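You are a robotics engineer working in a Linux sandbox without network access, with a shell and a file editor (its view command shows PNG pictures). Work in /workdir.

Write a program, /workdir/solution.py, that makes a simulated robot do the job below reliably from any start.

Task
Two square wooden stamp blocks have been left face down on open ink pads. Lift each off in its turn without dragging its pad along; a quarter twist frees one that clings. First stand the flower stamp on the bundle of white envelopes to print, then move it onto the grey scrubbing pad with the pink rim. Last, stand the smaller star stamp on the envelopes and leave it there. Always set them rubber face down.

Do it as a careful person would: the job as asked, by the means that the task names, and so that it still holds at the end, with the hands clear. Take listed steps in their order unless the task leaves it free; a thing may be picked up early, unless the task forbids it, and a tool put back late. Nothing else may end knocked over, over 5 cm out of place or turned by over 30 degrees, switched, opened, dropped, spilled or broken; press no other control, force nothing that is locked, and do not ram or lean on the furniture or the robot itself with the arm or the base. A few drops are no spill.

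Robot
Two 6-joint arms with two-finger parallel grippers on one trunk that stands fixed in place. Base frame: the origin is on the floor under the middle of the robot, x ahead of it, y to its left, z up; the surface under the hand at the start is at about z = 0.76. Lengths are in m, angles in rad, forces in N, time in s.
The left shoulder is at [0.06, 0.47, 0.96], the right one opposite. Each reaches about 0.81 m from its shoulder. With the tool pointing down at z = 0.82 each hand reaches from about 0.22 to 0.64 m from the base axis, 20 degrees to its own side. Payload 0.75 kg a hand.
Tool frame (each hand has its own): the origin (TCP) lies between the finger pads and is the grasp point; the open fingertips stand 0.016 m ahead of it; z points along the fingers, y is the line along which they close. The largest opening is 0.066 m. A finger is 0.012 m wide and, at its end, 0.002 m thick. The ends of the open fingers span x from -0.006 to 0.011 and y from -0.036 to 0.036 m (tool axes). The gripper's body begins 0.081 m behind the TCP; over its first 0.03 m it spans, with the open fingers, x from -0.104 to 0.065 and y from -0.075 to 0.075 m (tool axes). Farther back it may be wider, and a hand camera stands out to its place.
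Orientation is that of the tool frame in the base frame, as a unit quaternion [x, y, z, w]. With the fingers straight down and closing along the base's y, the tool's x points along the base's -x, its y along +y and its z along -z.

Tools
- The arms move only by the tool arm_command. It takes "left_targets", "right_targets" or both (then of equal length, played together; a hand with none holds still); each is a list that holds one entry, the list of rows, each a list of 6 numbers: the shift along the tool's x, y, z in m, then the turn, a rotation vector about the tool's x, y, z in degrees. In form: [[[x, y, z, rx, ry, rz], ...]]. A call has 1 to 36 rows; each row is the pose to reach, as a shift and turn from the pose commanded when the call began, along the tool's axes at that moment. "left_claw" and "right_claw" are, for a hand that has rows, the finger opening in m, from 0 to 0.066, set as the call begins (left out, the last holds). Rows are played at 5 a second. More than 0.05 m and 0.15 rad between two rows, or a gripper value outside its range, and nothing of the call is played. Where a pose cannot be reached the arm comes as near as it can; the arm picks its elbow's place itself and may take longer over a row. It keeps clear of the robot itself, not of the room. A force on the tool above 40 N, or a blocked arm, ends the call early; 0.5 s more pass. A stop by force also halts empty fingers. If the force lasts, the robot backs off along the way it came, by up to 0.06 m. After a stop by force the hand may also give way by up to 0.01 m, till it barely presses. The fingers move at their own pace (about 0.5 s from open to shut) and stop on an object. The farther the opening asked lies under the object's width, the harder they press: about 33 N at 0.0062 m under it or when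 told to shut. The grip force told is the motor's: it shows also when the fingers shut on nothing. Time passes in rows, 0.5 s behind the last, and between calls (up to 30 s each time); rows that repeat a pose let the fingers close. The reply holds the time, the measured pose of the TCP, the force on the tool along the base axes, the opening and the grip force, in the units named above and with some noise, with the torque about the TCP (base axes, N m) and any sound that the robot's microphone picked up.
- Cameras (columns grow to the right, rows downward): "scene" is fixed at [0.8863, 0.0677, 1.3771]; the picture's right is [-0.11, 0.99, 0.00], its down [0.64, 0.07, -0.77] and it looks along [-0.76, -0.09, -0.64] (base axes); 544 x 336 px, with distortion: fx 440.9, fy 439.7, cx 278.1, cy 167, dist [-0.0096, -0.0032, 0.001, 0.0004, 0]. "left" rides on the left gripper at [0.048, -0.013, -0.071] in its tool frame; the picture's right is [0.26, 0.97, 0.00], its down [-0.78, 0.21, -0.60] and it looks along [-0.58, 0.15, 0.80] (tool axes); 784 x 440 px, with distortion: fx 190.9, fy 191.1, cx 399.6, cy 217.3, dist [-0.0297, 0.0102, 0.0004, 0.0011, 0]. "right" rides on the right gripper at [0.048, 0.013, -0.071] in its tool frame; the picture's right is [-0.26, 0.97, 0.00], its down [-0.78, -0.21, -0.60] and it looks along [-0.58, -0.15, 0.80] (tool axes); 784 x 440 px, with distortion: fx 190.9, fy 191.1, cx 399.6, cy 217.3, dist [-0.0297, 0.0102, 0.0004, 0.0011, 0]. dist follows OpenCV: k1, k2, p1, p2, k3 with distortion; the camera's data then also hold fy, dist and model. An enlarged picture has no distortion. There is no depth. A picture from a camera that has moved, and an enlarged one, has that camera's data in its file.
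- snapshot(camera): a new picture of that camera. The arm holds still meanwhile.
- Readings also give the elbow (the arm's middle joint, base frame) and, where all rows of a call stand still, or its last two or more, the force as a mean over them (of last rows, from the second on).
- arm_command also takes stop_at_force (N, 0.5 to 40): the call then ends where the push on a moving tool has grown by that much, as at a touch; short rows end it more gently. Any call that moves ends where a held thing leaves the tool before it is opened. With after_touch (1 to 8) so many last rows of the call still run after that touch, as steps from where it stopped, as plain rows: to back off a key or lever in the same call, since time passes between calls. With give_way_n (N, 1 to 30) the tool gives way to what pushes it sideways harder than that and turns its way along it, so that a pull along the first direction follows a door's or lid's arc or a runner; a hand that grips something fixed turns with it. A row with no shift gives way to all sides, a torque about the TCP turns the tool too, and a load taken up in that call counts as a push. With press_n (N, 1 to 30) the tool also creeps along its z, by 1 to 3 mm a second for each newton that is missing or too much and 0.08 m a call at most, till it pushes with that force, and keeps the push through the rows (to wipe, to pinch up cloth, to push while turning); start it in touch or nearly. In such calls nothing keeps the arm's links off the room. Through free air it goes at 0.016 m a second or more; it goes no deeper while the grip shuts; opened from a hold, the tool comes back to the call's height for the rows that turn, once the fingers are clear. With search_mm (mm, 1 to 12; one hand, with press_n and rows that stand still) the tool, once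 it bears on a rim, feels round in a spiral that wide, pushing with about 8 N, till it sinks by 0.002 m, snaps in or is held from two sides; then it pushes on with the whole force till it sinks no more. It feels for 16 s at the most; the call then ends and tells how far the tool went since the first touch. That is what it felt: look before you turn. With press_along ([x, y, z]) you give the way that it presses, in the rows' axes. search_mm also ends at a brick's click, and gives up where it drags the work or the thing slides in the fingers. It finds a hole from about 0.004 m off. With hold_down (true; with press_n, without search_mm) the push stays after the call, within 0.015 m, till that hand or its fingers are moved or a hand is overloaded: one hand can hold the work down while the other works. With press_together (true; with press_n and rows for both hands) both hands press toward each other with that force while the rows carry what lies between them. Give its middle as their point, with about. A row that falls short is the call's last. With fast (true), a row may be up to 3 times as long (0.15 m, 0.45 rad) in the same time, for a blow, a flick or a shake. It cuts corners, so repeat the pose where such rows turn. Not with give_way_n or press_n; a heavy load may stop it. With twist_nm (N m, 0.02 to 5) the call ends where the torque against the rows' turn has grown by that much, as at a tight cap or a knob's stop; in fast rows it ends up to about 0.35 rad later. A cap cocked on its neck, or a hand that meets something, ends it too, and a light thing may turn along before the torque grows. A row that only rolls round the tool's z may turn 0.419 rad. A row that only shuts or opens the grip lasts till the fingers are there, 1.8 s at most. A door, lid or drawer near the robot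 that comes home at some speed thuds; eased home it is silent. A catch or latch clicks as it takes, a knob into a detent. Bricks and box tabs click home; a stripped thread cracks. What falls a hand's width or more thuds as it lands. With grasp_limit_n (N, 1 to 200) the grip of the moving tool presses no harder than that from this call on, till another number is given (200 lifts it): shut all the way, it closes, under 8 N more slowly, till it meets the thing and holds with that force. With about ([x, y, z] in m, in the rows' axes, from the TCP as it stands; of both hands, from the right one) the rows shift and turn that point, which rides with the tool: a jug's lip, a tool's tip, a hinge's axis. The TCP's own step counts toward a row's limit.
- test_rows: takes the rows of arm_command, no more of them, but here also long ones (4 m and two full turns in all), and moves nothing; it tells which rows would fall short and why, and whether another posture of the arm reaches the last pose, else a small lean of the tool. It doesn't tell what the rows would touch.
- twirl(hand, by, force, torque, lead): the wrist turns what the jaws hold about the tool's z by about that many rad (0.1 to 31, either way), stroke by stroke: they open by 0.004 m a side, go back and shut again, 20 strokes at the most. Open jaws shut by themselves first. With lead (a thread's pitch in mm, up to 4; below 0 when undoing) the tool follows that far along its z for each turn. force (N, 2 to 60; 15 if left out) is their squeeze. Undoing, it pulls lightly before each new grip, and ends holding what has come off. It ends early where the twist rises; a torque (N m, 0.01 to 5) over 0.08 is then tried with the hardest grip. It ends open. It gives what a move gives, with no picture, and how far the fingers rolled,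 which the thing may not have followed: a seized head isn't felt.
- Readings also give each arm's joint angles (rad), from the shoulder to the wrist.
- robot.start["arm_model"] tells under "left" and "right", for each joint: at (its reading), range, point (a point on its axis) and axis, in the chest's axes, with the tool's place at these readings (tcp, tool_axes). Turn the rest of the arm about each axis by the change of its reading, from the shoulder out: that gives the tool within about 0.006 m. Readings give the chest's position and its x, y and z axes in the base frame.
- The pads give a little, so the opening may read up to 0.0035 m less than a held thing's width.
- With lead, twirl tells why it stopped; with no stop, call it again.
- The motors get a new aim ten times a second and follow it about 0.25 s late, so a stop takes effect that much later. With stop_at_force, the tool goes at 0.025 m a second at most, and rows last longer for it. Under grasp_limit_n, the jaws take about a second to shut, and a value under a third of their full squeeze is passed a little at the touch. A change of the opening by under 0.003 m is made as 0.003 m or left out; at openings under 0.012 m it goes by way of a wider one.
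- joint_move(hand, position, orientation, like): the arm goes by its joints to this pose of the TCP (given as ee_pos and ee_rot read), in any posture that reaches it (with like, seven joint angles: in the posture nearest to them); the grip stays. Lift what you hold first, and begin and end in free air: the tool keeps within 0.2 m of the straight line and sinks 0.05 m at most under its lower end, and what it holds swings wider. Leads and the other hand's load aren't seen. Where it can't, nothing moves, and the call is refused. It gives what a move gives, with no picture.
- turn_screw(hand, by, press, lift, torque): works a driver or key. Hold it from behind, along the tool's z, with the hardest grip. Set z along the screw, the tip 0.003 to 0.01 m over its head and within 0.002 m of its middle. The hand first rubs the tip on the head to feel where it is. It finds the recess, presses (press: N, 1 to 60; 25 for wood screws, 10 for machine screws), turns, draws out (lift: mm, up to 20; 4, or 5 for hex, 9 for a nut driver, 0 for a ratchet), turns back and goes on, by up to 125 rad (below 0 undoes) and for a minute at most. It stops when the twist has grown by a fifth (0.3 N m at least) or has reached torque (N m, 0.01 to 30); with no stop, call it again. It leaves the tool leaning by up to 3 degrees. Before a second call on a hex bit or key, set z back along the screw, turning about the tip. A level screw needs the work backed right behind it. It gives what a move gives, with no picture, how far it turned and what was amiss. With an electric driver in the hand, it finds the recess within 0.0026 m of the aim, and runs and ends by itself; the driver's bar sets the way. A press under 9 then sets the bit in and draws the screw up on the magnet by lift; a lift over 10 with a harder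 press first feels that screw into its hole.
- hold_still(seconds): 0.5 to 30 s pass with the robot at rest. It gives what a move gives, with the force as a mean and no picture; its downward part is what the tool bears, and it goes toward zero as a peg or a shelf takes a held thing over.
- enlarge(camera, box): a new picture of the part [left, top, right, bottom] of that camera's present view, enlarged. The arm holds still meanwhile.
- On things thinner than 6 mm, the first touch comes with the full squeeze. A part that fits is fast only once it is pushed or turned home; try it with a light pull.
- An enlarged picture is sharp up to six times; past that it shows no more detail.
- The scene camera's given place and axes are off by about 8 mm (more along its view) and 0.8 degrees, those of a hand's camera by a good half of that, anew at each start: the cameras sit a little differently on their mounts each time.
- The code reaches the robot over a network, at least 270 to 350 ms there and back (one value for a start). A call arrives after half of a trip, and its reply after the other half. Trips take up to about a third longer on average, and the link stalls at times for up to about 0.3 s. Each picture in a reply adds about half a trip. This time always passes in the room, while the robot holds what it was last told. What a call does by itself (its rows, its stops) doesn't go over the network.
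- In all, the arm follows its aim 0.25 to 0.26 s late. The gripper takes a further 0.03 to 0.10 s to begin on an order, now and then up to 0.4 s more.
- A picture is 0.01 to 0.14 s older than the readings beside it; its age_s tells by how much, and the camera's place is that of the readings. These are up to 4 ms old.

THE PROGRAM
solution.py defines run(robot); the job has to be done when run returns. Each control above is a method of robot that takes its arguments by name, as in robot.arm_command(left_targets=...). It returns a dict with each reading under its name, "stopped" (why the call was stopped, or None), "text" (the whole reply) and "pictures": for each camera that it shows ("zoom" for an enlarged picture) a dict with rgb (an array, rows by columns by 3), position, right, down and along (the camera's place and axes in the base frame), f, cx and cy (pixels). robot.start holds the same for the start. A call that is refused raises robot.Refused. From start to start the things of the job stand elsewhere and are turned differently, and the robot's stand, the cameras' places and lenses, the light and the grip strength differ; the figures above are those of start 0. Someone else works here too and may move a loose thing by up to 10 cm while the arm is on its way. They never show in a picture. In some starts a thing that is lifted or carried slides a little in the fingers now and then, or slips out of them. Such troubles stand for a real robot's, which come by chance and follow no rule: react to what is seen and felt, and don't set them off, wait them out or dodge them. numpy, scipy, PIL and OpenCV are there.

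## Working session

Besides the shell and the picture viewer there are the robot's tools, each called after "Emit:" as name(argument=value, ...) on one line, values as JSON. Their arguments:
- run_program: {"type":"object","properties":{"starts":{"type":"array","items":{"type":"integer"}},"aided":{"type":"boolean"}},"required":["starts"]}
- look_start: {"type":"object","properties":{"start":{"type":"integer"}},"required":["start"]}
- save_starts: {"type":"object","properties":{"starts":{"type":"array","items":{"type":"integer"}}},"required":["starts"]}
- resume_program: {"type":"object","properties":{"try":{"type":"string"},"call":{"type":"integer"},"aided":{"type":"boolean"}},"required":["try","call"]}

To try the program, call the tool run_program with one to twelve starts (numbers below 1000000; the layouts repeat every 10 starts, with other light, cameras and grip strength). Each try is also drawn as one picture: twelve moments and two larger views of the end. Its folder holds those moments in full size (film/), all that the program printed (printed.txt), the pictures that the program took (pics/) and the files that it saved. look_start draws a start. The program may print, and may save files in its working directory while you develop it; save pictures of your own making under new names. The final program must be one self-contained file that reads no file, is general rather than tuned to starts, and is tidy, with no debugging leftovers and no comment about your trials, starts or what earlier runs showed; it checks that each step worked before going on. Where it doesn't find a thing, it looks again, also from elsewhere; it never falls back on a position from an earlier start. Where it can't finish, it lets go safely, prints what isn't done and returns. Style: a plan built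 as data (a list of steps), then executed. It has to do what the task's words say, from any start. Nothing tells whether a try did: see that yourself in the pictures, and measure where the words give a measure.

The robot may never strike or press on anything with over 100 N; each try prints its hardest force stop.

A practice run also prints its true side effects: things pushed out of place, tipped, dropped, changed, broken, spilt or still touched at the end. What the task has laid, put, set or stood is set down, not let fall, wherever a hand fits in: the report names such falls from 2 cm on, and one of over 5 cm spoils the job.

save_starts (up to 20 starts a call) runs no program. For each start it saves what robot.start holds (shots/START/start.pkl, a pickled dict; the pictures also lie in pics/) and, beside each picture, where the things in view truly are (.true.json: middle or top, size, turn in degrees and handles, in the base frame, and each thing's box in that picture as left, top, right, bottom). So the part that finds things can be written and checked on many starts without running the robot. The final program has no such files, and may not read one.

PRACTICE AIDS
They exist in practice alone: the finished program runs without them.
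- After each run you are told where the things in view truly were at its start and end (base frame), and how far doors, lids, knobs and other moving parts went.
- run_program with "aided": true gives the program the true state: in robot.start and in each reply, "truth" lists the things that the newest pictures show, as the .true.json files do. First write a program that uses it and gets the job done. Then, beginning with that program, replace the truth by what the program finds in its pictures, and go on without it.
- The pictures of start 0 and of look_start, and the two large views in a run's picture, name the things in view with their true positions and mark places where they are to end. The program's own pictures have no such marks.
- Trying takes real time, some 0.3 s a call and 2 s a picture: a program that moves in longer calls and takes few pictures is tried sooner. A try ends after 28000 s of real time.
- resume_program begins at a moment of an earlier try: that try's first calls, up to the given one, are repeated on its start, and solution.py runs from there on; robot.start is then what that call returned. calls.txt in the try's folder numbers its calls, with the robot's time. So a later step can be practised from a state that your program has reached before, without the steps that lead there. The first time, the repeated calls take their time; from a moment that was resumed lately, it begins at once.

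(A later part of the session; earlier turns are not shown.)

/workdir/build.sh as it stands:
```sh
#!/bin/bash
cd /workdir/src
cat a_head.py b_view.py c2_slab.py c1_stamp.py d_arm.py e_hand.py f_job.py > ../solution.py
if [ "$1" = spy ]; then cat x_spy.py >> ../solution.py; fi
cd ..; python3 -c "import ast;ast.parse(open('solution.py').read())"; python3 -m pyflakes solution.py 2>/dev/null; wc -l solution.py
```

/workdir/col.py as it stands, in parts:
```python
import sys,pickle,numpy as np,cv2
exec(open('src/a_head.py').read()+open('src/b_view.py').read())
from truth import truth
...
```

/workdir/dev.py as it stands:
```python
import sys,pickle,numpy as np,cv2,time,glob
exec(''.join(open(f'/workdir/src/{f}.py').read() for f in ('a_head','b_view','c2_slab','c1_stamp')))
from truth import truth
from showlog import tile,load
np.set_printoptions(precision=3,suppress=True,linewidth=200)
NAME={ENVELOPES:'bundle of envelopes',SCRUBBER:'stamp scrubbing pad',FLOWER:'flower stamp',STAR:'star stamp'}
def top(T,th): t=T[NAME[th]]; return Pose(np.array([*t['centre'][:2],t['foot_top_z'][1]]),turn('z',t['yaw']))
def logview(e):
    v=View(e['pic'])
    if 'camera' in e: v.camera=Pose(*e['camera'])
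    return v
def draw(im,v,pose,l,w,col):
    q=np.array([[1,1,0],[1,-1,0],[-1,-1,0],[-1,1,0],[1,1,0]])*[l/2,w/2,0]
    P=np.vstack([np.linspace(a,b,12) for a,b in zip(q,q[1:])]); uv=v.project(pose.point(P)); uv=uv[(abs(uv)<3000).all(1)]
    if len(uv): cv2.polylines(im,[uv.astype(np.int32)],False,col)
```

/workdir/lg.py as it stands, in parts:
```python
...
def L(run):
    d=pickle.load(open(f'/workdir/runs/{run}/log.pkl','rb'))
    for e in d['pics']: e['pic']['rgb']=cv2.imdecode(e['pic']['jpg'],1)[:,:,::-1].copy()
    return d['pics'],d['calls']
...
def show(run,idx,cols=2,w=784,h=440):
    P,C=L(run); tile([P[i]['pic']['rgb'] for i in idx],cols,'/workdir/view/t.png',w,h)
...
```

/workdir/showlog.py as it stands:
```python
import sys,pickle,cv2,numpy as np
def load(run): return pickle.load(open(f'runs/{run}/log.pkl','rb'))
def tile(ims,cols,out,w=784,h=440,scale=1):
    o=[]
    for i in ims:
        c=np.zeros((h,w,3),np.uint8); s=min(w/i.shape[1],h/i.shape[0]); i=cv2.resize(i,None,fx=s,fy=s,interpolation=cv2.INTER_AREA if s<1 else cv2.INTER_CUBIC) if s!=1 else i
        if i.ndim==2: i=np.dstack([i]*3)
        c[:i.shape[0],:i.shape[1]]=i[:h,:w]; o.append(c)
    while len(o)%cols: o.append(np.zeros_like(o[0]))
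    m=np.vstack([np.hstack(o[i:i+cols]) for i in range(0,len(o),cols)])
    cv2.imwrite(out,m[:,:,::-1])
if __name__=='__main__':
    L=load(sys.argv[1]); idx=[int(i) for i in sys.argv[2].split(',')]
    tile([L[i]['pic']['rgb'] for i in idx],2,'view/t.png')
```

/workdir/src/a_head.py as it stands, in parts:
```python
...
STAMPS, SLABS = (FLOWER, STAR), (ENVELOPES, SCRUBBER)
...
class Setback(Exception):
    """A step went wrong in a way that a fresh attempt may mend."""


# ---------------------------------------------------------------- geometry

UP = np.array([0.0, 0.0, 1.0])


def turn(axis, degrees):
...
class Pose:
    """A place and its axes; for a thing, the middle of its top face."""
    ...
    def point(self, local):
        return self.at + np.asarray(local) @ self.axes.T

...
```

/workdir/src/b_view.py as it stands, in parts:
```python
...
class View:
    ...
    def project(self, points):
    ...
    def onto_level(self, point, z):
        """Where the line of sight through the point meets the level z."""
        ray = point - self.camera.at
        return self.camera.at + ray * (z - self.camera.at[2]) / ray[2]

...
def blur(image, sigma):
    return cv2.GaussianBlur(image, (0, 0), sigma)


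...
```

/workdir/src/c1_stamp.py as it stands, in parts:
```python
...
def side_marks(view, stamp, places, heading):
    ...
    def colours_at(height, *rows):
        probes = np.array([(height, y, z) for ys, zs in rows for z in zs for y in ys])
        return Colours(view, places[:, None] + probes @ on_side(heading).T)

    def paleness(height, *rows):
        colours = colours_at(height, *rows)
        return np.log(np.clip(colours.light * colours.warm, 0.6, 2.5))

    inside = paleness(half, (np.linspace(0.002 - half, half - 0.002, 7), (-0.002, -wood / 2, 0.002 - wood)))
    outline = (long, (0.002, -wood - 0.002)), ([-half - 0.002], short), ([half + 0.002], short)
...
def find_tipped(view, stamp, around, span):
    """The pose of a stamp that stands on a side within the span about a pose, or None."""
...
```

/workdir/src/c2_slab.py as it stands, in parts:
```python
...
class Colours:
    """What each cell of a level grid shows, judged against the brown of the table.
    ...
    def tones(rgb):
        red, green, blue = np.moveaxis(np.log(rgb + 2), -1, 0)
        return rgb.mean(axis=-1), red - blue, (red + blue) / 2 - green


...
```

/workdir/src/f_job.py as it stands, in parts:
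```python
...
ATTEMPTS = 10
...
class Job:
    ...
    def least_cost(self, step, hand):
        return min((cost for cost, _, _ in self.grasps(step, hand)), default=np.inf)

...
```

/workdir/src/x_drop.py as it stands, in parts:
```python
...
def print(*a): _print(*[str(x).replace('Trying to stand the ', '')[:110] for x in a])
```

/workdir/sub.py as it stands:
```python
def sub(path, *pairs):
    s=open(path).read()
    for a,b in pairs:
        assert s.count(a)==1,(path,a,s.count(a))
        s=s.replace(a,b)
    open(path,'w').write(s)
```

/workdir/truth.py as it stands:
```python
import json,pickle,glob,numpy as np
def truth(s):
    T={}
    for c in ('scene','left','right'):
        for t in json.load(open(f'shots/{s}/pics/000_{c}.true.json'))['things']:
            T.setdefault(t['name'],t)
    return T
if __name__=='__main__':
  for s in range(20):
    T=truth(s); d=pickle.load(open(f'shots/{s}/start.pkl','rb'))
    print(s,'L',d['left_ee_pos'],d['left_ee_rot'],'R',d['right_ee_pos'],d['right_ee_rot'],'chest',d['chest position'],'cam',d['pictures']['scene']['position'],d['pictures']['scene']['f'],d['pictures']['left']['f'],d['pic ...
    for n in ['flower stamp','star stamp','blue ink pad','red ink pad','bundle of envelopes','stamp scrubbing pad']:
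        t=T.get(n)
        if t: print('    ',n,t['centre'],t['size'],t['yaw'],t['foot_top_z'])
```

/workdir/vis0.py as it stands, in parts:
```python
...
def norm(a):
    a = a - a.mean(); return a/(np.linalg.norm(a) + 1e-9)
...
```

```bash
cd /workdir && cat src/f_job.py src/x_spy.py src/x_drop.py
```

```text
# ---------------------------------------------------------------- carrying out the plan

ATTEMPTS = 10
COMFORTABLE_REACH = 0.65    # up to here a hand needs no more than a moderate tilt
FARTHEST_REACH = 0.74
SEARCH_SPOTS = [np.array([x, side * y, TABLE_Z])
                for x, y in ((0.46, 0.1), (0.32, 0.1), (0.48, 0.26)) for side in (1, -1)]


class Job:
    def __init__(self, robot):
        self.scene = Camera(robot, "scene")
        self.hands = [Hand(robot, side) for side in ("left", "right")]
        self.known = {}         # where each thing was last seen
        self.ink_pads = {}      # where each stamp first stood

    @property
    def holder(self):
        return next((hand for hand in self.hands if hand.stamp), None)

    def nearest_hand(self, point):
        return min(self.hands, key=lambda hand: hand.distance_to(point))

    def make_room_for(self, hand):
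        for other in self.hands:
            if other is not hand and not other.stamp:
                other.park()

    # ------------------------------------------------------------ finding things

    def viewpoints(self, things):
        """Cameras to search with, one after another, each brought into place first."""
        yield self.scene
        self.make_room_for(None)
        yield self.scene
        spots = [self.known[thing].at for thing in things if thing in self.known]
        for spot in spots + SEARCH_SPOTS:
            hand = self.holder or self.nearest_hand(spot)
            if hand.distance_to(spot) < FARTHEST_REACH:
                self.make_room_for(hand)
                hand.go_to_see(spot, 0.2)
                yield hand.camera

    def locate(self, *things):
        for camera in self.viewpoints(things):
            things = self.search(camera, things)
            if not things:
                return
        raise Setback(f"no camera finds the {things[0].name}")

    def search(self, camera, things):
        """Note where one camera shows the things; gives those which it does not show."""
        view = camera.look()
        missing = [thing for thing in things if thing in STAMPS and not self.search_stamp(thing, camera, view)]
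        for stamp in STAMPS:
            if stamp in self.known:
                view.hide(block_corners(stamp, self.known[stamp], 0.008))
        if self.holder:
            view.hide(block_corners(self.holder.stamp, self.holder.pose @ self.holder.in_hand, 0.008))
        return missing + [thing for thing in things if thing in SLABS and not self.notice_slab(thing, view, 0.2)]

    def search_stamp(self, stamp, camera, view):
        """Look closely at each likely spot for the stamp standing level; failing that, for it fallen."""
        level = TABLE_Z + INK_PAD.height + stamp.height
        spots = wooden_spots(view)[:6]
        if stamp in self.known:
            last = self.known[stamp].at
            spots = [last] + sorted(spots, key=lambda spot: apart(spot, last))
        spots = [np.array([*spot[:2], level]) for spot in spots if view.shows(spot[None, None]).all()]
        others = [self.known[other].at for other in STAMPS if other is not stamp and other in self.known]
        for finder, span, count in ((find_stamp, 0.07, 7), (find_fallen, 0.05, 2)):
            for spot in spots[:count]:
                close_up = camera.enlarge(view.box_around(spot, 0.07))
                top = finder(close_up, stamp, Pose(spot, np.eye(3)), span)
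                if top is None:
                    continue
                at = close_up.onto_level(top.at, level)
                if top.slope < 60 or all(apart(at, other) > 0.05 for other in others):
                    self.known[stamp] = Pose(at, top.axes if top.slope > 15 else turn("z", top.heading))
                    self.ink_pads.setdefault(stamp, at)
                    return True
        return False

    def notice_slab(self, slab, view, least_seen):
        """Update a slab's place from a picture; far from its last place, most of it has to show."""
        last = self.known.get(slab)
        sighting = find_slab(view, slab, last)
        if last is None or apart(sighting.pose.at, last.at) > 0.15:
            least_seen = 0.7
        if sighting.seen < least_seen or sighting.wrong > 0.06:
            return False
        self.known[slab] = sighting.pose
        return True

    # ------------------------------------------------------------ choosing hand, spot and grasp

    def next_hand(self, step):
        """The hand that is to take the stamp on from where this step leaves it, if any."""
        for later in PLAN[PLAN.index(step) + 1:]:
            if later.stamp is step.stamp and later.onto in self.known:
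                return self.nearest_hand(self.known[later.onto].at)
        return None

    def spot_for(self, step, hand):
        """Where on the slab the stamp is to stand: near its middle, as far as the hands' reach allows."""
        slab = self.known[step.onto]
        leftward = slab.axes[:, 0] * np.copysign(1, slab.axes[1, 0])
        room = step.onto.length / 2 - 0.8 * step.stamp.side
        hands = (hand, self.next_hand(step) or hand)

        def cost(aside):
            farthest = max(each.distance_to(slab.at + aside * leftward) for each in hands)
            return abs(aside - step.aside) + 3 * max(0.0, farthest - COMFORTABLE_REACH)

        return slab.at + leftward * min([step.aside, *np.linspace(-room, room, 21)], key=cost)

    def raised_things(self):
        """The slabs with their poses; an ink pad counts in both of the ways that it may lie."""
        slabs = [(slab, self.known[slab]) for slab in SLABS if slab in self.known]
        return slabs + [(INK_PAD, Pose(at, turn("z", heading))) for at in self.ink_pads.values() for heading in (0, 90)]

    def obstructed(self, pose):
        """Whether the open fingers would come down on a slab."""
        tips = pose.point([FINGERTIP + [0, side * OPEN / 2, 0] for side in (-1, 1)])
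        return any(tip[2] < TABLE_Z + slab.height + 0.001 and inset(slab, place, tip) > -0.015
                   for tip in tips for slab, place in self.raised_things())

    def grasps(self, step, hand):
        """The ways in which a hand can do the step, as (cost, the stamp's pose, grasp on it).

        Grasps tilted beyond the hand's own range serve to right a stamp that has tipped over.
        """
        spot = self.spot_for(step, hand)
        goals = [Pose(spot + step.stamp.height * UP, turn("z", hand.heading_to(spot) + swing)) for swing in SWINGS]
        for quarter, tilt in product(range(4), range(-80, 101, 5)):
            top, grasp = self.known[step.stamp].spun(90 * quarter), grasp_on_stamp(tilt)
            pick, goal_tilt = top @ grasp, np.clip(tilt, *TILT_RANGE)
            if TILT_RANGE[0] - 1 < tool_tilt(pick) < TILT_RANGE[1] + 1 and abs(tool_roll(pick)) < 25:
                strain = max(hand.strain(pick), min(hand.strain(goal @ grasp_on_stamp(goal_tilt)) for goal in goals))
                slant = max(abs(tool_tilt(pick)), abs(goal_tilt)) + 2 * abs(tilt - goal_tilt) + abs(tool_roll(pick))
                if strain < 100:
                    yield strain + slant + 0.1 * abs(hand.swing(pick)) + 100 * self.obstructed(pick), top, grasp

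    def least_cost(self, step, hand):
        return min((cost for cost, _, _ in self.grasps(step, hand)), default=np.inf)

    def relay_for(self, step):
        """The earlier step to do again if the stamp has ended up badly placed for the hand that needs it."""
        earlier = next((each for each in PLAN[:PLAN.index(step)] if each.stamp is step.stamp), None)
        direct = min(self.least_cost(step, hand) for hand in self.hands)
        if earlier is None or direct < 50:
            return None
        self.locate(earlier.onto)
        top, taker = self.known[step.stamp], self.next_hand(earlier)
        gain = taker.distance_to(top.at) - taker.distance_to(self.spot_for(earlier, taker))
        easier = min(self.least_cost(earlier, hand) for hand in self.hands) < direct - 20
        return earlier if easier and (gain > 0.02 or top.slope >= SLIGHT_SLOPE) else None

    def standing_pose(self, step, hand):
        """How the hand is to set the stamp down; if it can, with a side square to the next hand."""
        spot, follower = self.spot_for(step, hand), self.next_hand(step) or hand
        return hand.standing_pose(spot, wrap(follower.heading_to(spot) - hand.heading_to(spot), 90))

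    def carrying_height(self, hand, goal):
        """Low over the table, but well above anything on the way."""
        way = np.linspace(hand.pose.at, goal.at, 20)
        stamps_near = any(apart(way, self.known[stamp].at).min() < 0.08
                          for stamp in STAMPS if stamp in self.known and stamp is not hand.stamp)
        return TABLE_Z + INK_PAD.height + 0.026 + FLOWER.height * stamps_near

    # ------------------------------------------------------------ one step

    def calibrate(self, hand):
        """Show the fingers to their camera against one background after another."""
        if hand.camera.mount is None:
            hand.park()
            hand.camera.look()
        for spot in [self.known[slab].at for slab in SLABS if slab in self.known] + SEARCH_SPOTS:
            if hand.camera.mount is None and hand.distance_to(spot) < FARTHEST_REACH:
                hand.go_to_see(spot, 0.14)
                hand.camera.look()
        if hand.camera.mount is None:
            raise Setback(f"the {hand.side} camera does not make out its fingertips")

    def approach(self, step):
        """Bring the hand that suits the step best over the stamp; what it sees there may call for the other."""
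        stamp, hand = step.stamp, None
        for _ in range(3):
            near = self.nearest_hand(self.known[stamp].at)
            best = min(self.hands, key=lambda each: (self.least_cost(step, each) - 20 * (each is hand), each is not near))
            if best is hand:
                break
            hand = best
            self.make_room_for(hand)
            self.calibrate(hand)
            hand.go_to_see(self.known[stamp].at, 0.1)
            self.known[stamp], view = hand.sight(stamp, self.known[stamp], 0.13)
            self.notice_slab(step.onto, view, least_seen=0.5)
        return hand

    def fetch(self, step):
        hand = self.approach(step)
        options = list(self.grasps(step, hand))
        if not options:
            raise Setback(f"no hand reaches both the {step.stamp.name} and the {step.onto.name}")
        _, top, grasp = min(options, key=lambda option: option[0])
        self.known[step.stamp] = top = hand.close_in(step.stamp, top, grasp)
        hand.grip(step.stamp, top)
        hand.lift_off(from_ink=self.stands_on_ink(hand.taken_from))

    def stands_on_ink(self, foot):
        return foot[2] > TABLE_Z + 0.004 and all(inset(slab, self.known[slab], foot) < 0
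                                                 for slab in SLABS if slab in self.known)

    def carry(self, hand, goal):
        height = self.carrying_height(hand, goal)
        try:
            hand.lift_to(height)
            hand.anchor()
            hand.glide(goal.raised(height - hand.underside(goal)), step=0.018)
        finally:
            self.known[hand.stamp] = hand.pose @ hand.in_hand

    def deliver(self, step):
        """Carry the stamp until the hand's camera shows the right spot under it, and set it down."""
        hand = self.holder
        goal = self.standing_pose(step, hand)
        for _ in range(6):
            self.carry(hand, goal)
            seen = self.notice_slab(step.onto, hand.look_past_load(), least_seen=0.12)
            if not seen:
                self.locate(step.onto)
            aimed_at, goal = goal, self.standing_pose(step, hand)
            if seen and apart(goal.at, aimed_at.at) < 0.015:
                hand.touch_down(goal)
                self.known[step.stamp] = hand.pose @ hand.in_hand
                hand.release()
                return self.check_standing(step, hand)
        raise Setback(f"the hand does not get over the {step.onto.name}")

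    def check_standing(self, step, hand):
        hand.rise_to(TRAVEL_Z)
        top, view = hand.sight(step.stamp, self.known[step.stamp], 0.06)
        self.known[step.stamp] = top
        self.notice_slab(step.onto, view, least_seen=0.12)
        if top.slope >= SLIGHT_SLOPE or inset(step.onto, self.known[step.onto], top.at) < step.stamp.side / 2:
            raise Setback(f"the {step.stamp.name} does not stand squarely on the {step.onto.name}")

    def recover(self):
        """A hand without a stamp opens and backs off."""
        for hand in self.hands:
            if not hand.holds():
                hand.release()
                hand.rise_to(TRAVEL_Z)

    def carry_out(self, step):
        leg = step
        for _ in range(ATTEMPTS):
            try:
                self.recover()
                if not self.holder:
                    self.locate(step.stamp, step.onto)
                    leg = self.relay_for(step) or step
                    self.fetch(leg)
                self.deliver(leg)
                if leg is step:
                    return True
            except Setback as setback:
                print(f"Trying to {leg}: {setback}.")
        return False

    # ------------------------------------------------------------ the end

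    def put_back(self, hand):
        if hand.holds():
            goal = hand.standing_pose(hand.taken_from)
            self.carry(hand, goal)
            hand.touch_down(goal)
            hand.release()

    def withdraw(self):
        """Leave both hands empty and clear; a stamp that can't be put back is set down where it is."""
        for hand in self.hands:
            for action in (lambda: self.put_back(hand), hand.set_back, hand.release, hand.park):
                try:
                    action()
                except Setback as setback:
                    print(f"While withdrawing: {setback}.")

    def still_stands(self, step):
        try:
            self.locate(step.stamp, step.onto)
        except Setback:
            return False
        return inset(step.onto, self.known[step.onto], self.known[step.stamp].at) > 0.01


def run(robot):
    job = Job(robot)
    job.search(job.scene, STAMPS + SLABS)
    left_to_do = list(PLAN)
    while left_to_do and job.carry_out(left_to_do[0]):
        left_to_do.pop(0)
    job.withdraw()
    if not left_to_do:
        last_steps = {step.stamp: step for step in PLAN}.values()
        left_to_do = [step for step in last_steps if not (job.still_stands(step) or job.carry_out(step))]
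        job.withdraw()
    for step in left_to_do:
        print(f"Not done: {step}.")
    if not left_to_do:
        print("Done: both stamps stand where they should.")


import pickle, sys, traceback
np.set_printoptions(precision=4, suppress=True)
class Spy:
    def __init__(s, robot):
        if 'arm_model' not in robot.start or 'left' not in robot.start.get('pictures', {}):
            print('resumed; start has', [k for k in robot.start if not k.startswith(('left', 'right'))])
            robot.start['pictures'] = {c: robot.snapshot(camera=c)['pictures'][c] for c in ('scene', 'left', 'right')}
        s._r = robot; s.start = robot.start; s.Refused = robot.Refused; s.truth = {}; s.last = {}; s.log = []; s.calls = []; s.notes = []; s._note(robot.start)
        for c, p in robot.start['pictures'].items(): s._pic('start', c, False, p)
    def _note(s, r):
        for t in r.get('truth') or []: s.truth[t['name']] = t
        s.last.update({k: v for k, v in r.items() if k.startswith(('left_', 'right_', 'clock'))})
    def _pic(s, tag, cam, zoom, p):
        p = dict(p); p['jpg'] = cv2.imencode('.jpg', p.pop('rgb')[:, :, ::-1], [cv2.IMWRITE_JPEG_QUALITY, 96])[1]
        s.log.append(dict(tag=tag, cam=cam, zoom=zoom, pic=p, state=dict(s.last), truth=dict(s.truth), call=len(s.calls)))
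    def __getattr__(s, name):
        def call(**kw):
            tag = '/'.join(f.name for f in traceback.extract_stack()[:-1] if f.filename == traceback.extract_stack()[-1].filename and f.name not in ('run', 'real_run', 'carry_out', 'play', 'follow', 'move', 'look', 'wrapped'))
            fr = sys._getframe(1); me = fr.f_locals.get('self'); ex = {}
            if name == 'arm_command':
                aim = fr.f_locals['batch'][-1]; ex = dict(side=me.side, aim=(aim.at, aim.axes), q0=me.joints.copy(), known=me.command_known, n=len(fr.f_locals['batch']))
                try: ex['qaim'] = me.model.inverse(aim, me.joints)
                except Setback: pass
                f2 = sys._getframe(2)
                if 'path' in f2.f_locals: ex['goal'] = f2.f_locals['path'][-1].at
            r = getattr(s._r, name)(**kw); s._note(r)
            s.calls.append(dict(name=name, tag=tag, state=dict(s.last), truth=dict(s.truth), stopped=r.get('stopped'), text=r['text'][:600], **ex))
            for c, p in r.get('pictures', {}).items(): s._pic(tag, kw.get('camera'), c == 'zoom', p)
            return r
        return call
_corrected = HandCamera.corrected
def wrapped(self, view):
    view = _corrected(self, view); self.robot.log[-1].update(camera=(view.camera.at, view.camera.axes), lean=self.arm.lean, mount=self.mount); return view
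HandCamera.corrected = wrapped
import os
FORCE = []
if FORCE:
    _pca = pad_came_along
    def pad_came_along(b, a, t):
        r = _pca(b, a, t); FORCE[0] += 1
        return r or FORCE[0] in (1, 3)
real_run = run
def run(robot):
    R = Spy(robot)
    try: real_run(R)
    finally: pickle.dump(dict(pics=R.log, calls=R.calls), open('log.pkl', 'wb'))

_glide = Arm.glide
_rng = []; _dropped = set()
def glide(self, pose, step):
    if not _rng: _rng.append(np.random.default_rng(int(abs(self.robot.start['chest position'][2] + self.robot.start['left_ee_pos'][0]*3 + self.robot.start['right_ee_pos'][1]*7) * 1e5)))
    f = sys._getframe(1); far = apart(pose.at, self.pose.at)
    if f.f_code.co_name == 'carry' and far > 0.11:
        leg = sys._getframe(2).f_locals.get('step')
        if leg is not None and leg not in _dropped:
            _dropped.add(leg); r = _rng[0]
            d = r.uniform(0.035, 0.065) if r.random() < 0.6 else far - r.uniform(0.05, 0.08)
            self.move(self.pose.shifted((pose.at - self.pose.at) * d / far), step)
            self.claw(OPEN); self.claw(0.0)
            t = self.robot.truth.get(self.stamp.name); print('DROP', self.stamp.name[:4], np.round(t['centre'], 3), t['yaw'], t.get('tilt', 0))
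            raise Setback('dropped')
    return _glide(self, pose, step)
Arm.glide = glide
_print = print
def print(*a): _print(*[str(x).replace('Trying to stand the ', '')[:110] for x in a])
```

```bash
cd /workdir && ./build.sh && cat lg.py t16.py && ls runs | tail -30 && python3 lg.py 015_start33 70 100
```

```text
1334 solution.py
from dev import *
import sys
def L(run):
    d=pickle.load(open(f'/workdir/runs/{run}/log.pkl','rb'))
    for e in d['pics']: e['pic']['rgb']=cv2.imdecode(e['pic']['jpg'],1)[:,:,::-1].copy()
    return d['pics'],d['calls']
SH={'flower stamp':'F','star stamp':'S','bundle of envelopes':'E','stamp scrubbing pad':'P','blue ink pad':'b','red ink pad':'r'}
def trace(run,a=0,b=999,only=None):
    P,C=L(run); prev={}; k={e['call']-1:i for i,e in enumerate(P)}
    for i,c in enumerate(C):
        ch=''
        for n,s in SH.items():
            t=c['truth'].get(n)
            if not t: continue
            cur=(np.array(t['centre']),t['yaw'],t.get('tilt',0))
            if n not in prev or np.abs(cur[0]-prev[n][0]).max()>.0015 or abs(cur[1]-prev[n][1])>1.5 or abs(cur[2]-prev[n][2])>1.5:
                ch+=f" {s}{(cur[0]*1e3).round().astype(int).tolist()} {cur[1]:.0f}/{cur[2]:.0f}"; prev[n]=cur
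        if not a<=i<=b: continue
        if only and not (ch or c['stopped']): continue
        s=f"{i} {c['tag'].replace('/call','')[-42:]}"
        if 'side' in c:
            h=c['side']; st=c['state']; s+=f" {h[0]} {(np.array(st[h+'_ee_pos'])*1e3).round().astype(int).tolist()} w{st[h+'_width']*1e3:.0f}"
            if 'goal' in c: s+=f" miss{((np.array(st[h+'_ee_pos'])-c['goal'])*1e3).round().astype(int).tolist()}"
            if 'touch' in c['tag']: s+=f" Fz{st[h+'_contact_force'][2]:.0f}"
        elif i in k: s+=f" pic{k[i]} {P[k[i]]['cam']}{' zoom' if P[k[i]]['zoom'] else ''}"
        else: s+=' '+c['name']
        print(s.replace(', ',','),ch.replace(', ',','),c['stopped'] or '')
def show(run,idx,cols=2,w=784,h=440):
    P,C=L(run); tile([P[i]['pic']['rgb'] for i in idx],cols,'/workdir/view/t.png',w,h)
if __name__=='__main__':
    trace(sys.argv[1],*[int(v) for v in sys.argv[2:]])
from lg import *
from multiprocessing import Pool
def work(a):
    run,i=a; e=LOG[run][i]; v=logview(e); out=[]
    for st in STAMPS:
        t=e['truth'][NAME[st]]; c=np.array(t['centre']); tl=t.get('tilt',0)
        if tl<10 or np.abs(v.project(c)-v.size/2).max()>130: continue
        t0=time.time(); p=find_fallen(v,st,Pose(c+[.008,-.006,.012],np.eye(3)),.05)
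        if p is None: out.append(f'{run[9:]} {i} {e["cam"][0]} {st.name[0]} {tl}: none'); continue
        ctr=p.point([0,0,-.012]); ctr=v.onto_level(ctr,c[2]) if e['cam']=='scene' else ctr
        out.append(f'{run[9:]} {i} {e["cam"][0]} {st.name[0]} {tl}: {p.slope:.0f} d{np.linalg.norm(ctr-c)*1e3:.0f} {time.time()-t0:.0f}s')
    return out
LOG={r[5:]:L(r[5:])[0] for r in sorted(glob.glob('runs/014*'))}
jobs=[];seen=set()
for r,P in LOG.items():
    for i,e in enumerate(P):
        if e['zoom'] and any(e['truth'].get(NAME[s],{}).get('tilt',0)>10 for s in STAMPS):
            key=(r,e['cam'],tuple(np.round(np.array(e['pic']['along'])*20)),tuple(np.round(np.array(e['pic']['position'])*30)),round(e['pic']['cx']/100),tuple(e['truth'][NAME[s]].get('tilt',0) for s in STAMPS))
            if key not in seen: seen.add(key); jobs.append((r,i))
print(len(jobs)); cv2.setNumThreads(1)
with Pool(4) as p: print('; '.join(o for x in p.map(work,jobs) for o in x))
009_start14
009_start15
009_start16
009_start18
009_start19
009_start7
010_start19
011_start19
012_start14
012_start19
012_start21
012_start23
012_start25
012_start26
012_start28
012_start7
013_start21
013_start29
014_start30
014_start32
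014_start33
014_start34
014_start35
014_start39
015_start30
015_start31
015_start33
015_start35
015_start36
015_start37
70 h/lift_off/look_behind_load/look_past_load pic35 right  
71 fetch/lift_off/lift_to/rise_to/glide/glide r [277,-9,806] w45 miss[0,-1,1]  F[273,-11,797] -27/0 
72 h/lift_off/look_behind_load/look_past_load pic36 right  
73 deliver/carry/lift_to/rise_to/glide/glide r [277,-9,824] w45 miss[0,0,0]  F[273,-11,814] -27/0 
74 deliver/carry/glide r [326,-123,825] w45 miss[-1,0,2]  F[323,-125,816] -27/1 
75 deliver/carry/glide/claw r [327,-123,825] w66  F[337,-91,783] -17/90 
76 deliver/carry/glide/claw r [327,-124,825] w0  
77 recover/release/claw r [327,-124,826] w66  
78 recover/rise_to/glide/glide r [327,-125,871] w66 miss[0,-1,1]  
79 locate/search pic37 scene  
80 locate/search/search_stamp/enlarge pic38 scene zoom  
81 locate/search/search_stamp/enlarge pic39 scene zoom  
82 locate/search/search_stamp/enlarge pic40 scene zoom  
83 locate/search/search_stamp/enlarge pic41 scene zoom  
84 relay_for/locate/search pic42 scene  
85 etch/approach/go_to_see/travel/glide/glide r [378,-71,898] w66 miss[-1,-2,-1]  
86 fetch/approach/sight pic43 right  
87 fetch/approach/sight/enlarge/enlarge pic44 right zoom  
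88 fetch/close_in/travel/glide/glide r [338,-82,869] w66 miss[-1,-1,-1]  
89 fetch/close_in/settle r [337,-81,828] w66 miss[-2,0,0]  
90 fetch/close_in/settle r [341,-82,827] w66 miss[0,-1,-1]  
91 fetch/close_in/home_on/sight pic45 right  
92 tch/close_in/home_on/sight/enlarge/enlarge pic46 right zoom  
93 recover/rise_to/glide/glide r [342,-83,873] w66 miss[1,-1,3]  
94 locate/search pic47 scene  
95 locate/search/search_stamp/enlarge pic48 scene zoom  
96 locate/search/search_stamp/enlarge pic49 scene zoom  
97 locate/search/search_stamp/enlarge pic50 scene zoom  
98 locate/search/search_stamp/enlarge pic51 scene zoom  
99 relay_for/locate/search pic52 scene  
100 etch/approach/go_to_see/travel/glide/glide r [378,-70,899] w66 miss[0,-1,0]  
```

```bash
cd /workdir && cat dev.py && python3 -c "
from lg import *
show('015_start33',[41,44,45,46])"
```

```text
import sys,pickle,numpy as np,cv2,time,glob
exec(''.join(open(f'/workdir/src/{f}.py').read() for f in ('a_head','b_view','c2_slab','c1_stamp')))
from truth import truth
from showlog import tile,load
np.set_printoptions(precision=3,suppress=True,linewidth=200)
NAME={ENVELOPES:'bundle of envelopes',SCRUBBER:'stamp scrubbing pad',FLOWER:'flower stamp',STAR:'star stamp'}
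def top(T,th): t=T[NAME[th]]; return Pose(np.array([*t['centre'][:2],t['foot_top_z'][1]]),turn('z',t['yaw']))
def logview(e):
    v=View(e['pic'])
    if 'camera' in e: v.camera=Pose(*e['camera'])
    return v
def draw(im,v,pose,l,w,col):
    q=np.array([[1,1,0],[1,-1,0],[-1,-1,0],[-1,1,0],[1,1,0]])*[l/2,w/2,0]
    P=np.vstack([np.linspace(a,b,12) for a,b in zip(q,q[1:])]); uv=v.project(pose.point(P)); uv=uv[(abs(uv)<3000).all(1)]
    if len(uv): cv2.polylines(im,[uv.astype(np.int32)],False,col)
```

View /workdir/view/t.png

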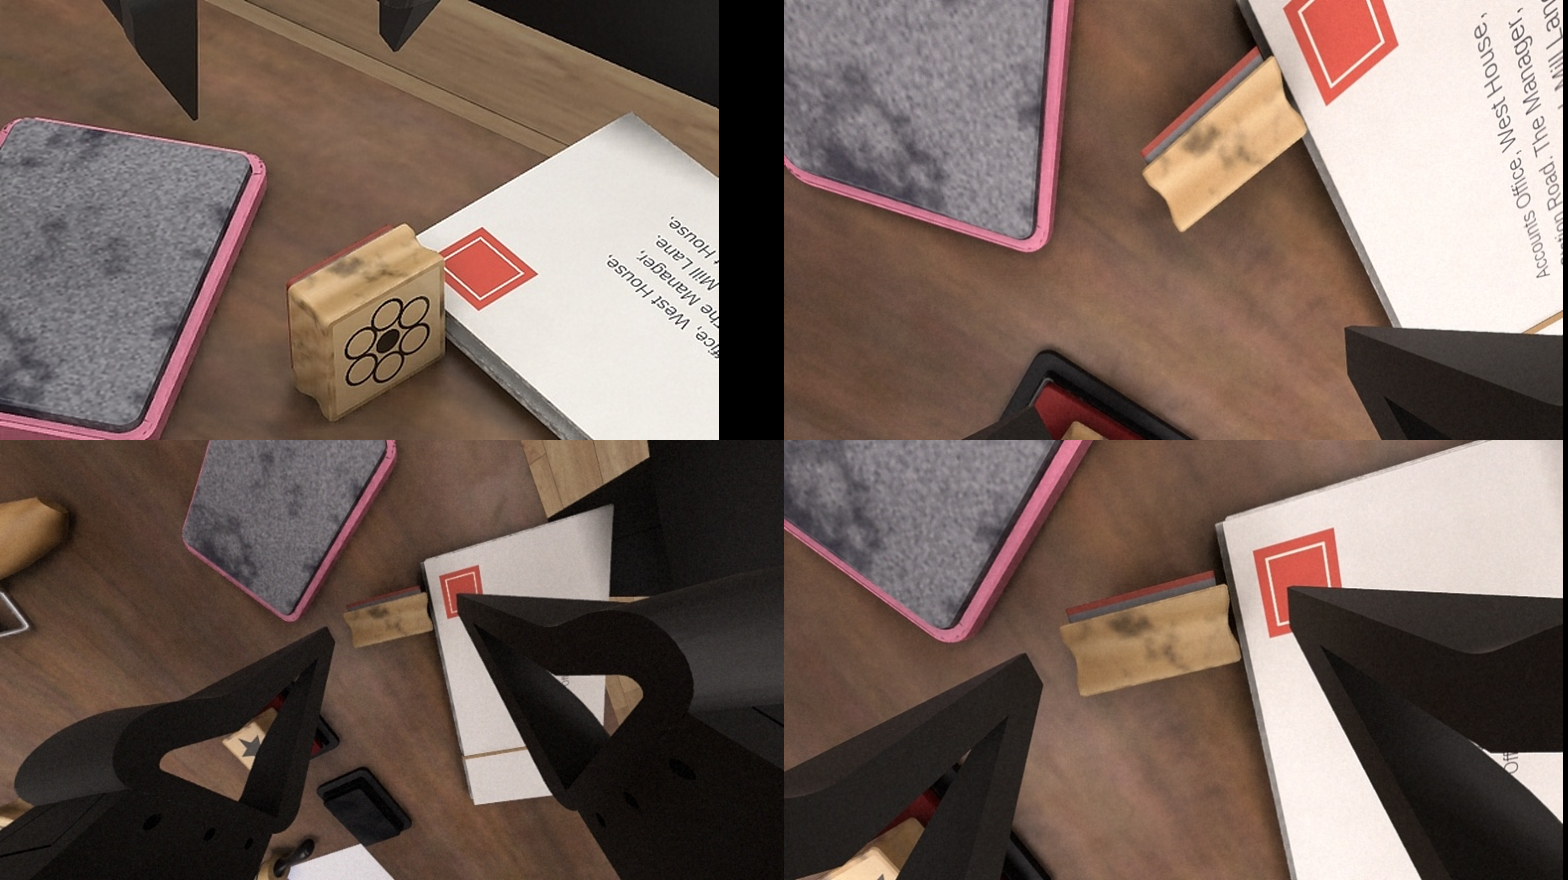

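```bash
cd /workdir && cat > t17.py <<'E'
from lg import *
P,C=L('015_start33')
for i,pts in ((46,dict(wood=(360,215),wood2=(320,230),dark=(345,185),tab=(360,290),tab2=(330,110),tab3=(250,190),env=(560,90))),(44,dict(wood=(440,170),wood2=(490,120),tab=(470,230),tab2=(380,80))),(41,dict(wood=(380,245),wood2=(310,340),tab=(330,220),tab2=(470,390)))):
    im=cv2.blur(P[i]['pic']['rgb'].astype(np.float32),(5,5))
    for n,(x,y) in pts.items():
        print(i,n,im[y,x].round(),np.array(Colours.tones(im[y,x])).round(2))
E
python3 t17.py
```

```text
46 wood [169. 131.  90.] [130.15   0.61  -0.06]
46 wood2 [150. 113.  76.] [112.92   0.67  -0.06]
46 dark [99. 76. 54.] [76.17  0.59 -0.04]
46 tab [127.  97.  82.] [101.89   0.43   0.04]
46 tab2 [122.  86.  65.] [91.17  0.62  0.03]
46 tab3 [105.  83.  69.] [85.6   0.42  0.03]
46 env [241. 228. 222.] [230.37   0.08   0.01]
44 wood [217. 171. 121.] [169.61   0.58  -0.06]
44 wood2 [234. 191. 144.] [189.61   0.48  -0.04]
44 tab [115.  87.  68.] [89.97  0.52  0.02]
44 tab2 [114.  81.  61.] [85.6   0.61  0.03]
41 wood [236. 231. 225.] [230.55   0.05  -0.  ]Traceback (most recent call last):
  File "/workdir/t17.py", line 6, in <module>
    print(i,n,im[y,x].round(),np.array(Colours.tones(im[y,x])).round(2))
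              ~~^^^^^
IndexError: index 340 is out of bounds for axis 0 with size 333
```

```bash
cd /workdir && cp -r src old/src_before_yellow && cat > e1.py <<'E'
from sub import sub
sub('src/c1_stamp.py',
("""        colours = colours_at(height, *rows)
        return np.log(np.clip(colours.light * colours.warm, 0.6, 2.5))
""","""        colours = colours_at(height, *rows)
        yellowness = -4 * colours.magenta * colours.warm    # which also shows in the hand's shadow
        return np.log(np.clip(colours.light * colours.warm, 0.6, 2.5)) + yellowness
"""))
sub('src/a_head.py',
('''    """A step went wrong in a way that a fresh attempt may mend."""
''','''    """A step went wrong in a way that a fresh attempt may mend."""
    attempts_used = 1


class NotFound(Setback):
    """A search from every viewpoint has failed, which is not worth many repeats."""
    attempts_used = 4
'''))
sub('src/f_job.py',
('raise Setback(f"no camera finds','raise NotFound(f"no camera finds'),
("""        leg = step
        for _ in range(ATTEMPTS):
""","""        leg, attempts_left = step, ATTEMPTS
        while attempts_left > 0:
"""),
("""                if leg is step:
                    return True
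            except Setback as setback:
                print(f"Trying to {leg}: {setback}.")
""","""                if leg is step:
                    return True
                attempts_left -= 1
            except Setback as setback:
                print(f"Trying to {leg}: {setback}.")
                attempts_left -= setback.attempts_used
"""),
("""            best = min(self.hands, key=lambda each: (self.least_cost(step, each) - 20 * (each is hand), each is not near))
""","""            best = min(self.hands,
                       key=lambda each: (self.least_cost(step, each) - 20 * (each is hand), each is not near))
"""))
E
python3 e1.py && cat > t18.py <<'E'
from lg import *
from multiprocessing import Pool
def work(a):
    run,i=a; e=LOG[run][i]; v=logview(e); out=[]
    for st in STAMPS:
        t=e['truth'][NAME[st]]; c=np.array(t['centre']); tl=t.get('tilt',0)
        if np.abs(v.project(c)-v.size/2).max()>130: continue
        p=find_tipped(v,st,Pose(c+[.008,-.006,.012],np.eye(3)),.05)
        if p is None: 
            if 80<tl<100: out.append(f'{run[2:3]}{run[9:]} {i} {e["cam"][0]} {st.name[0]} {tl}: none')
            continue
        ctr=p.point([0,0,-.012]); ctr=v.onto_level(ctr,c[2]) if e['cam']=='scene' else ctr
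        out.append(f'{run[2:3]}{run[9:]} {i} {e["cam"][0]} {st.name[0]} {tl}: d{np.linalg.norm(ctr-c)*1e3:.0f}')
    return out
LOG={r[5:]:L(r[5:])[0] for r in sorted(glob.glob('runs/01[45]*'))}
jobs=[];seen=set()
for r,P in LOG.items():
    for i,e in enumerate(P):
        if e['zoom'] and i<140:
            key=(r,e['cam'],tuple(np.round(np.array(e['pic']['along'])*10)),tuple(np.round(np.array(e['pic']['position'])*30)),round(e['pic']['cx']/100),tuple(e['truth'][NAME[s]].get('tilt',0)//10 for s in STAMPS))
            if key not in seen: seen.add(key); jobs.append((r,i))
print(len(jobs)); cv2.setNumThreads(1)
with Pool(2) as p: print('; '.join(o for x in p.map(work,jobs) for o in x))
E
time python3 t18.py; cp src/c1_stamp.py /tmp/c1_new.py; cp old/src_before_yellow/c1_stamp.py src/; python3 t18.py; cp /tmp/c1_new.py src/c1_stamp.py
```

```text
216
430 6 s s 0: d29; 430 19 s s 0: d28; 430 74 s s 113: d11; 430 75 s s 113: d14; 430 82 l s 113: d11; 430 84 l s 113: d15; 432 6 s s 0: d8; 433 4 s s 0: d34; 433 16 s f 90: d34; 433 17 s f 90: d27; 433 18 s s 0: d34; 433 21 r f 90: d3; 433 39 s s 0: d35; 433 42 r s 0: d15; 433 44 r s 0: d14; 433 46 r s 0: d14; 433 58 r s 0: d17; 433 66 r s 0: d14; 433 70 r s 0: d17; 433 76 r s 0: d16; 433 78 r s 0: d14; 433 80 r s 0: d17; 433 82 r s 0: d17; 433 88 r s 0: d15; 433 101 l s 0: d29; 434 6 s s 0: d27; 434 63 s s 90: d12; 434 68 l s 90: d3; 435 6 s s 0: d24; 435 16 s f 26: d34; 435 18 s s 0: d28; 435 30 l s 0: d18; 435 41 l s 0: d15; 435 58 l s 0: d21; 435 61 s s 0: d23; 435 67 l s 0: d17; 435 69 l s 0: d20; 435 87 l s 0: d18; 439 6 s s 0: d12; 439 39 r s 0: d20; 439 60 s s 90: none; 439 71 r s 90: d7; 439 73 r s 90: d7; 439 78 r s 58: d18; 439 80 s s 58: d22; 439 81 s s 58: d22; 530 6 s s 0: d29; 530 37 s s 0: d25; 530 129 l s 1: d76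; 531 6 s s 0: d20; 531 36 s s 0: d21; 531 62 s s 90: d3; 531 64 l s 90: d2; 531 66 l s 90: d3; 533 4 s s 0: d34; 533 16 s f 21: d35; 533 18 s s 0: d33; 533 38 s f 90: d21; 533 40 s s 0: d34; 533 44 r f 90: d1; 533 46 r f 90: d1; 535 6 s s 0: d24; 535 63 s s 10: d34; 536 6 s s 0: d27; 536 18 s s 0: d27; 536 71 s s 90: d12; 536 78 l s 90: d5; 536 80 l s 90: d5; 537 6 s s 0: d32; 537 19 s s 0: d31; 537 26 l s 0: d14; 537 28 l s 0: d18; 537 30 l s 0: d14; 537 32 l s 0: d14
216
430 19 s s 0: d28; 430 74 s s 113: d14; 430 75 s s 113: d14; 430 82 l s 113: d11; 430 84 l s 113: d16; 432 6 s s 0: d7; 433 4 s s 0: d34; 433 16 s f 90: d33; 433 17 s f 90: none; 433 18 s s 0: d34; 433 21 r f 90: d2; 433 39 s s 0: d34; 433 42 r s 0: d15; 433 44 r s 0: d14; 433 46 r s 0: d17; 433 48 r s 0: d16; 433 58 r s 0: d17; 433 66 r s 0: d13; 433 70 r s 0: d17; 433 76 r s 0: d15; 433 78 r s 0: d14; 433 80 r s 0: d17; 433 82 r s 0: d17; 433 88 r s 0: d15; 433 101 l s 0: d29; 434 6 s s 0: d27; 434 63 s s 90: d12; 434 68 l s 90: d3; 435 16 s f 26: d33; 435 18 s s 0: d22; 435 30 l s 0: d18; 435 41 l s 0: d15; 435 58 l s 0: d23; 435 67 l s 0: d17; 435 69 l s 0: d20; 435 87 l s 0: d18; 439 6 s s 0: d11; 439 39 r s 0: d20; 439 60 s s 90: none; 439 71 r s 90: d7; 439 73 r s 90: d7; 439 78 r s 58: d18; 439 81 s s 58: d22; 439 86 l s 58: d9; 530 37 s s 0: d25; 531 6 s s 0: d20; 531 36 s s 0: d21; 531 62 s s 90: d5; 531 64 l s 90: d2; 531 66 l s 90: d2; 533 4 s s 0: d34; 533 16 s f 21: d35; 533 18 s s 0: d34; 533 38 s f 90: d21; 533 40 s s 0: d34; 533 44 r f 90: d1; 533 46 r f 90: none; 536 6 s s 0: d27; 536 18 s s 0: d27; 536 71 s s 90: d13; 536 78 l s 90: d5; 536 80 l s 90: d5; 537 6 s s 0: d31; 537 19 s s 0: d32; 537 26 l s 0: d17; 537 28 l s 0: d18; 537 30 l s 0: d14; 537 32 l s 0: d14; 537 34 l s 0: d22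; 537 52 l s 0: d11
real	1m8.353s
user	2m1.239s
sys	0m2.980s
```

```bash
cd /workdir && ./build.sh spy && cat src/x_drop.py >> solution.py
```

```text
1392 solution.py
```

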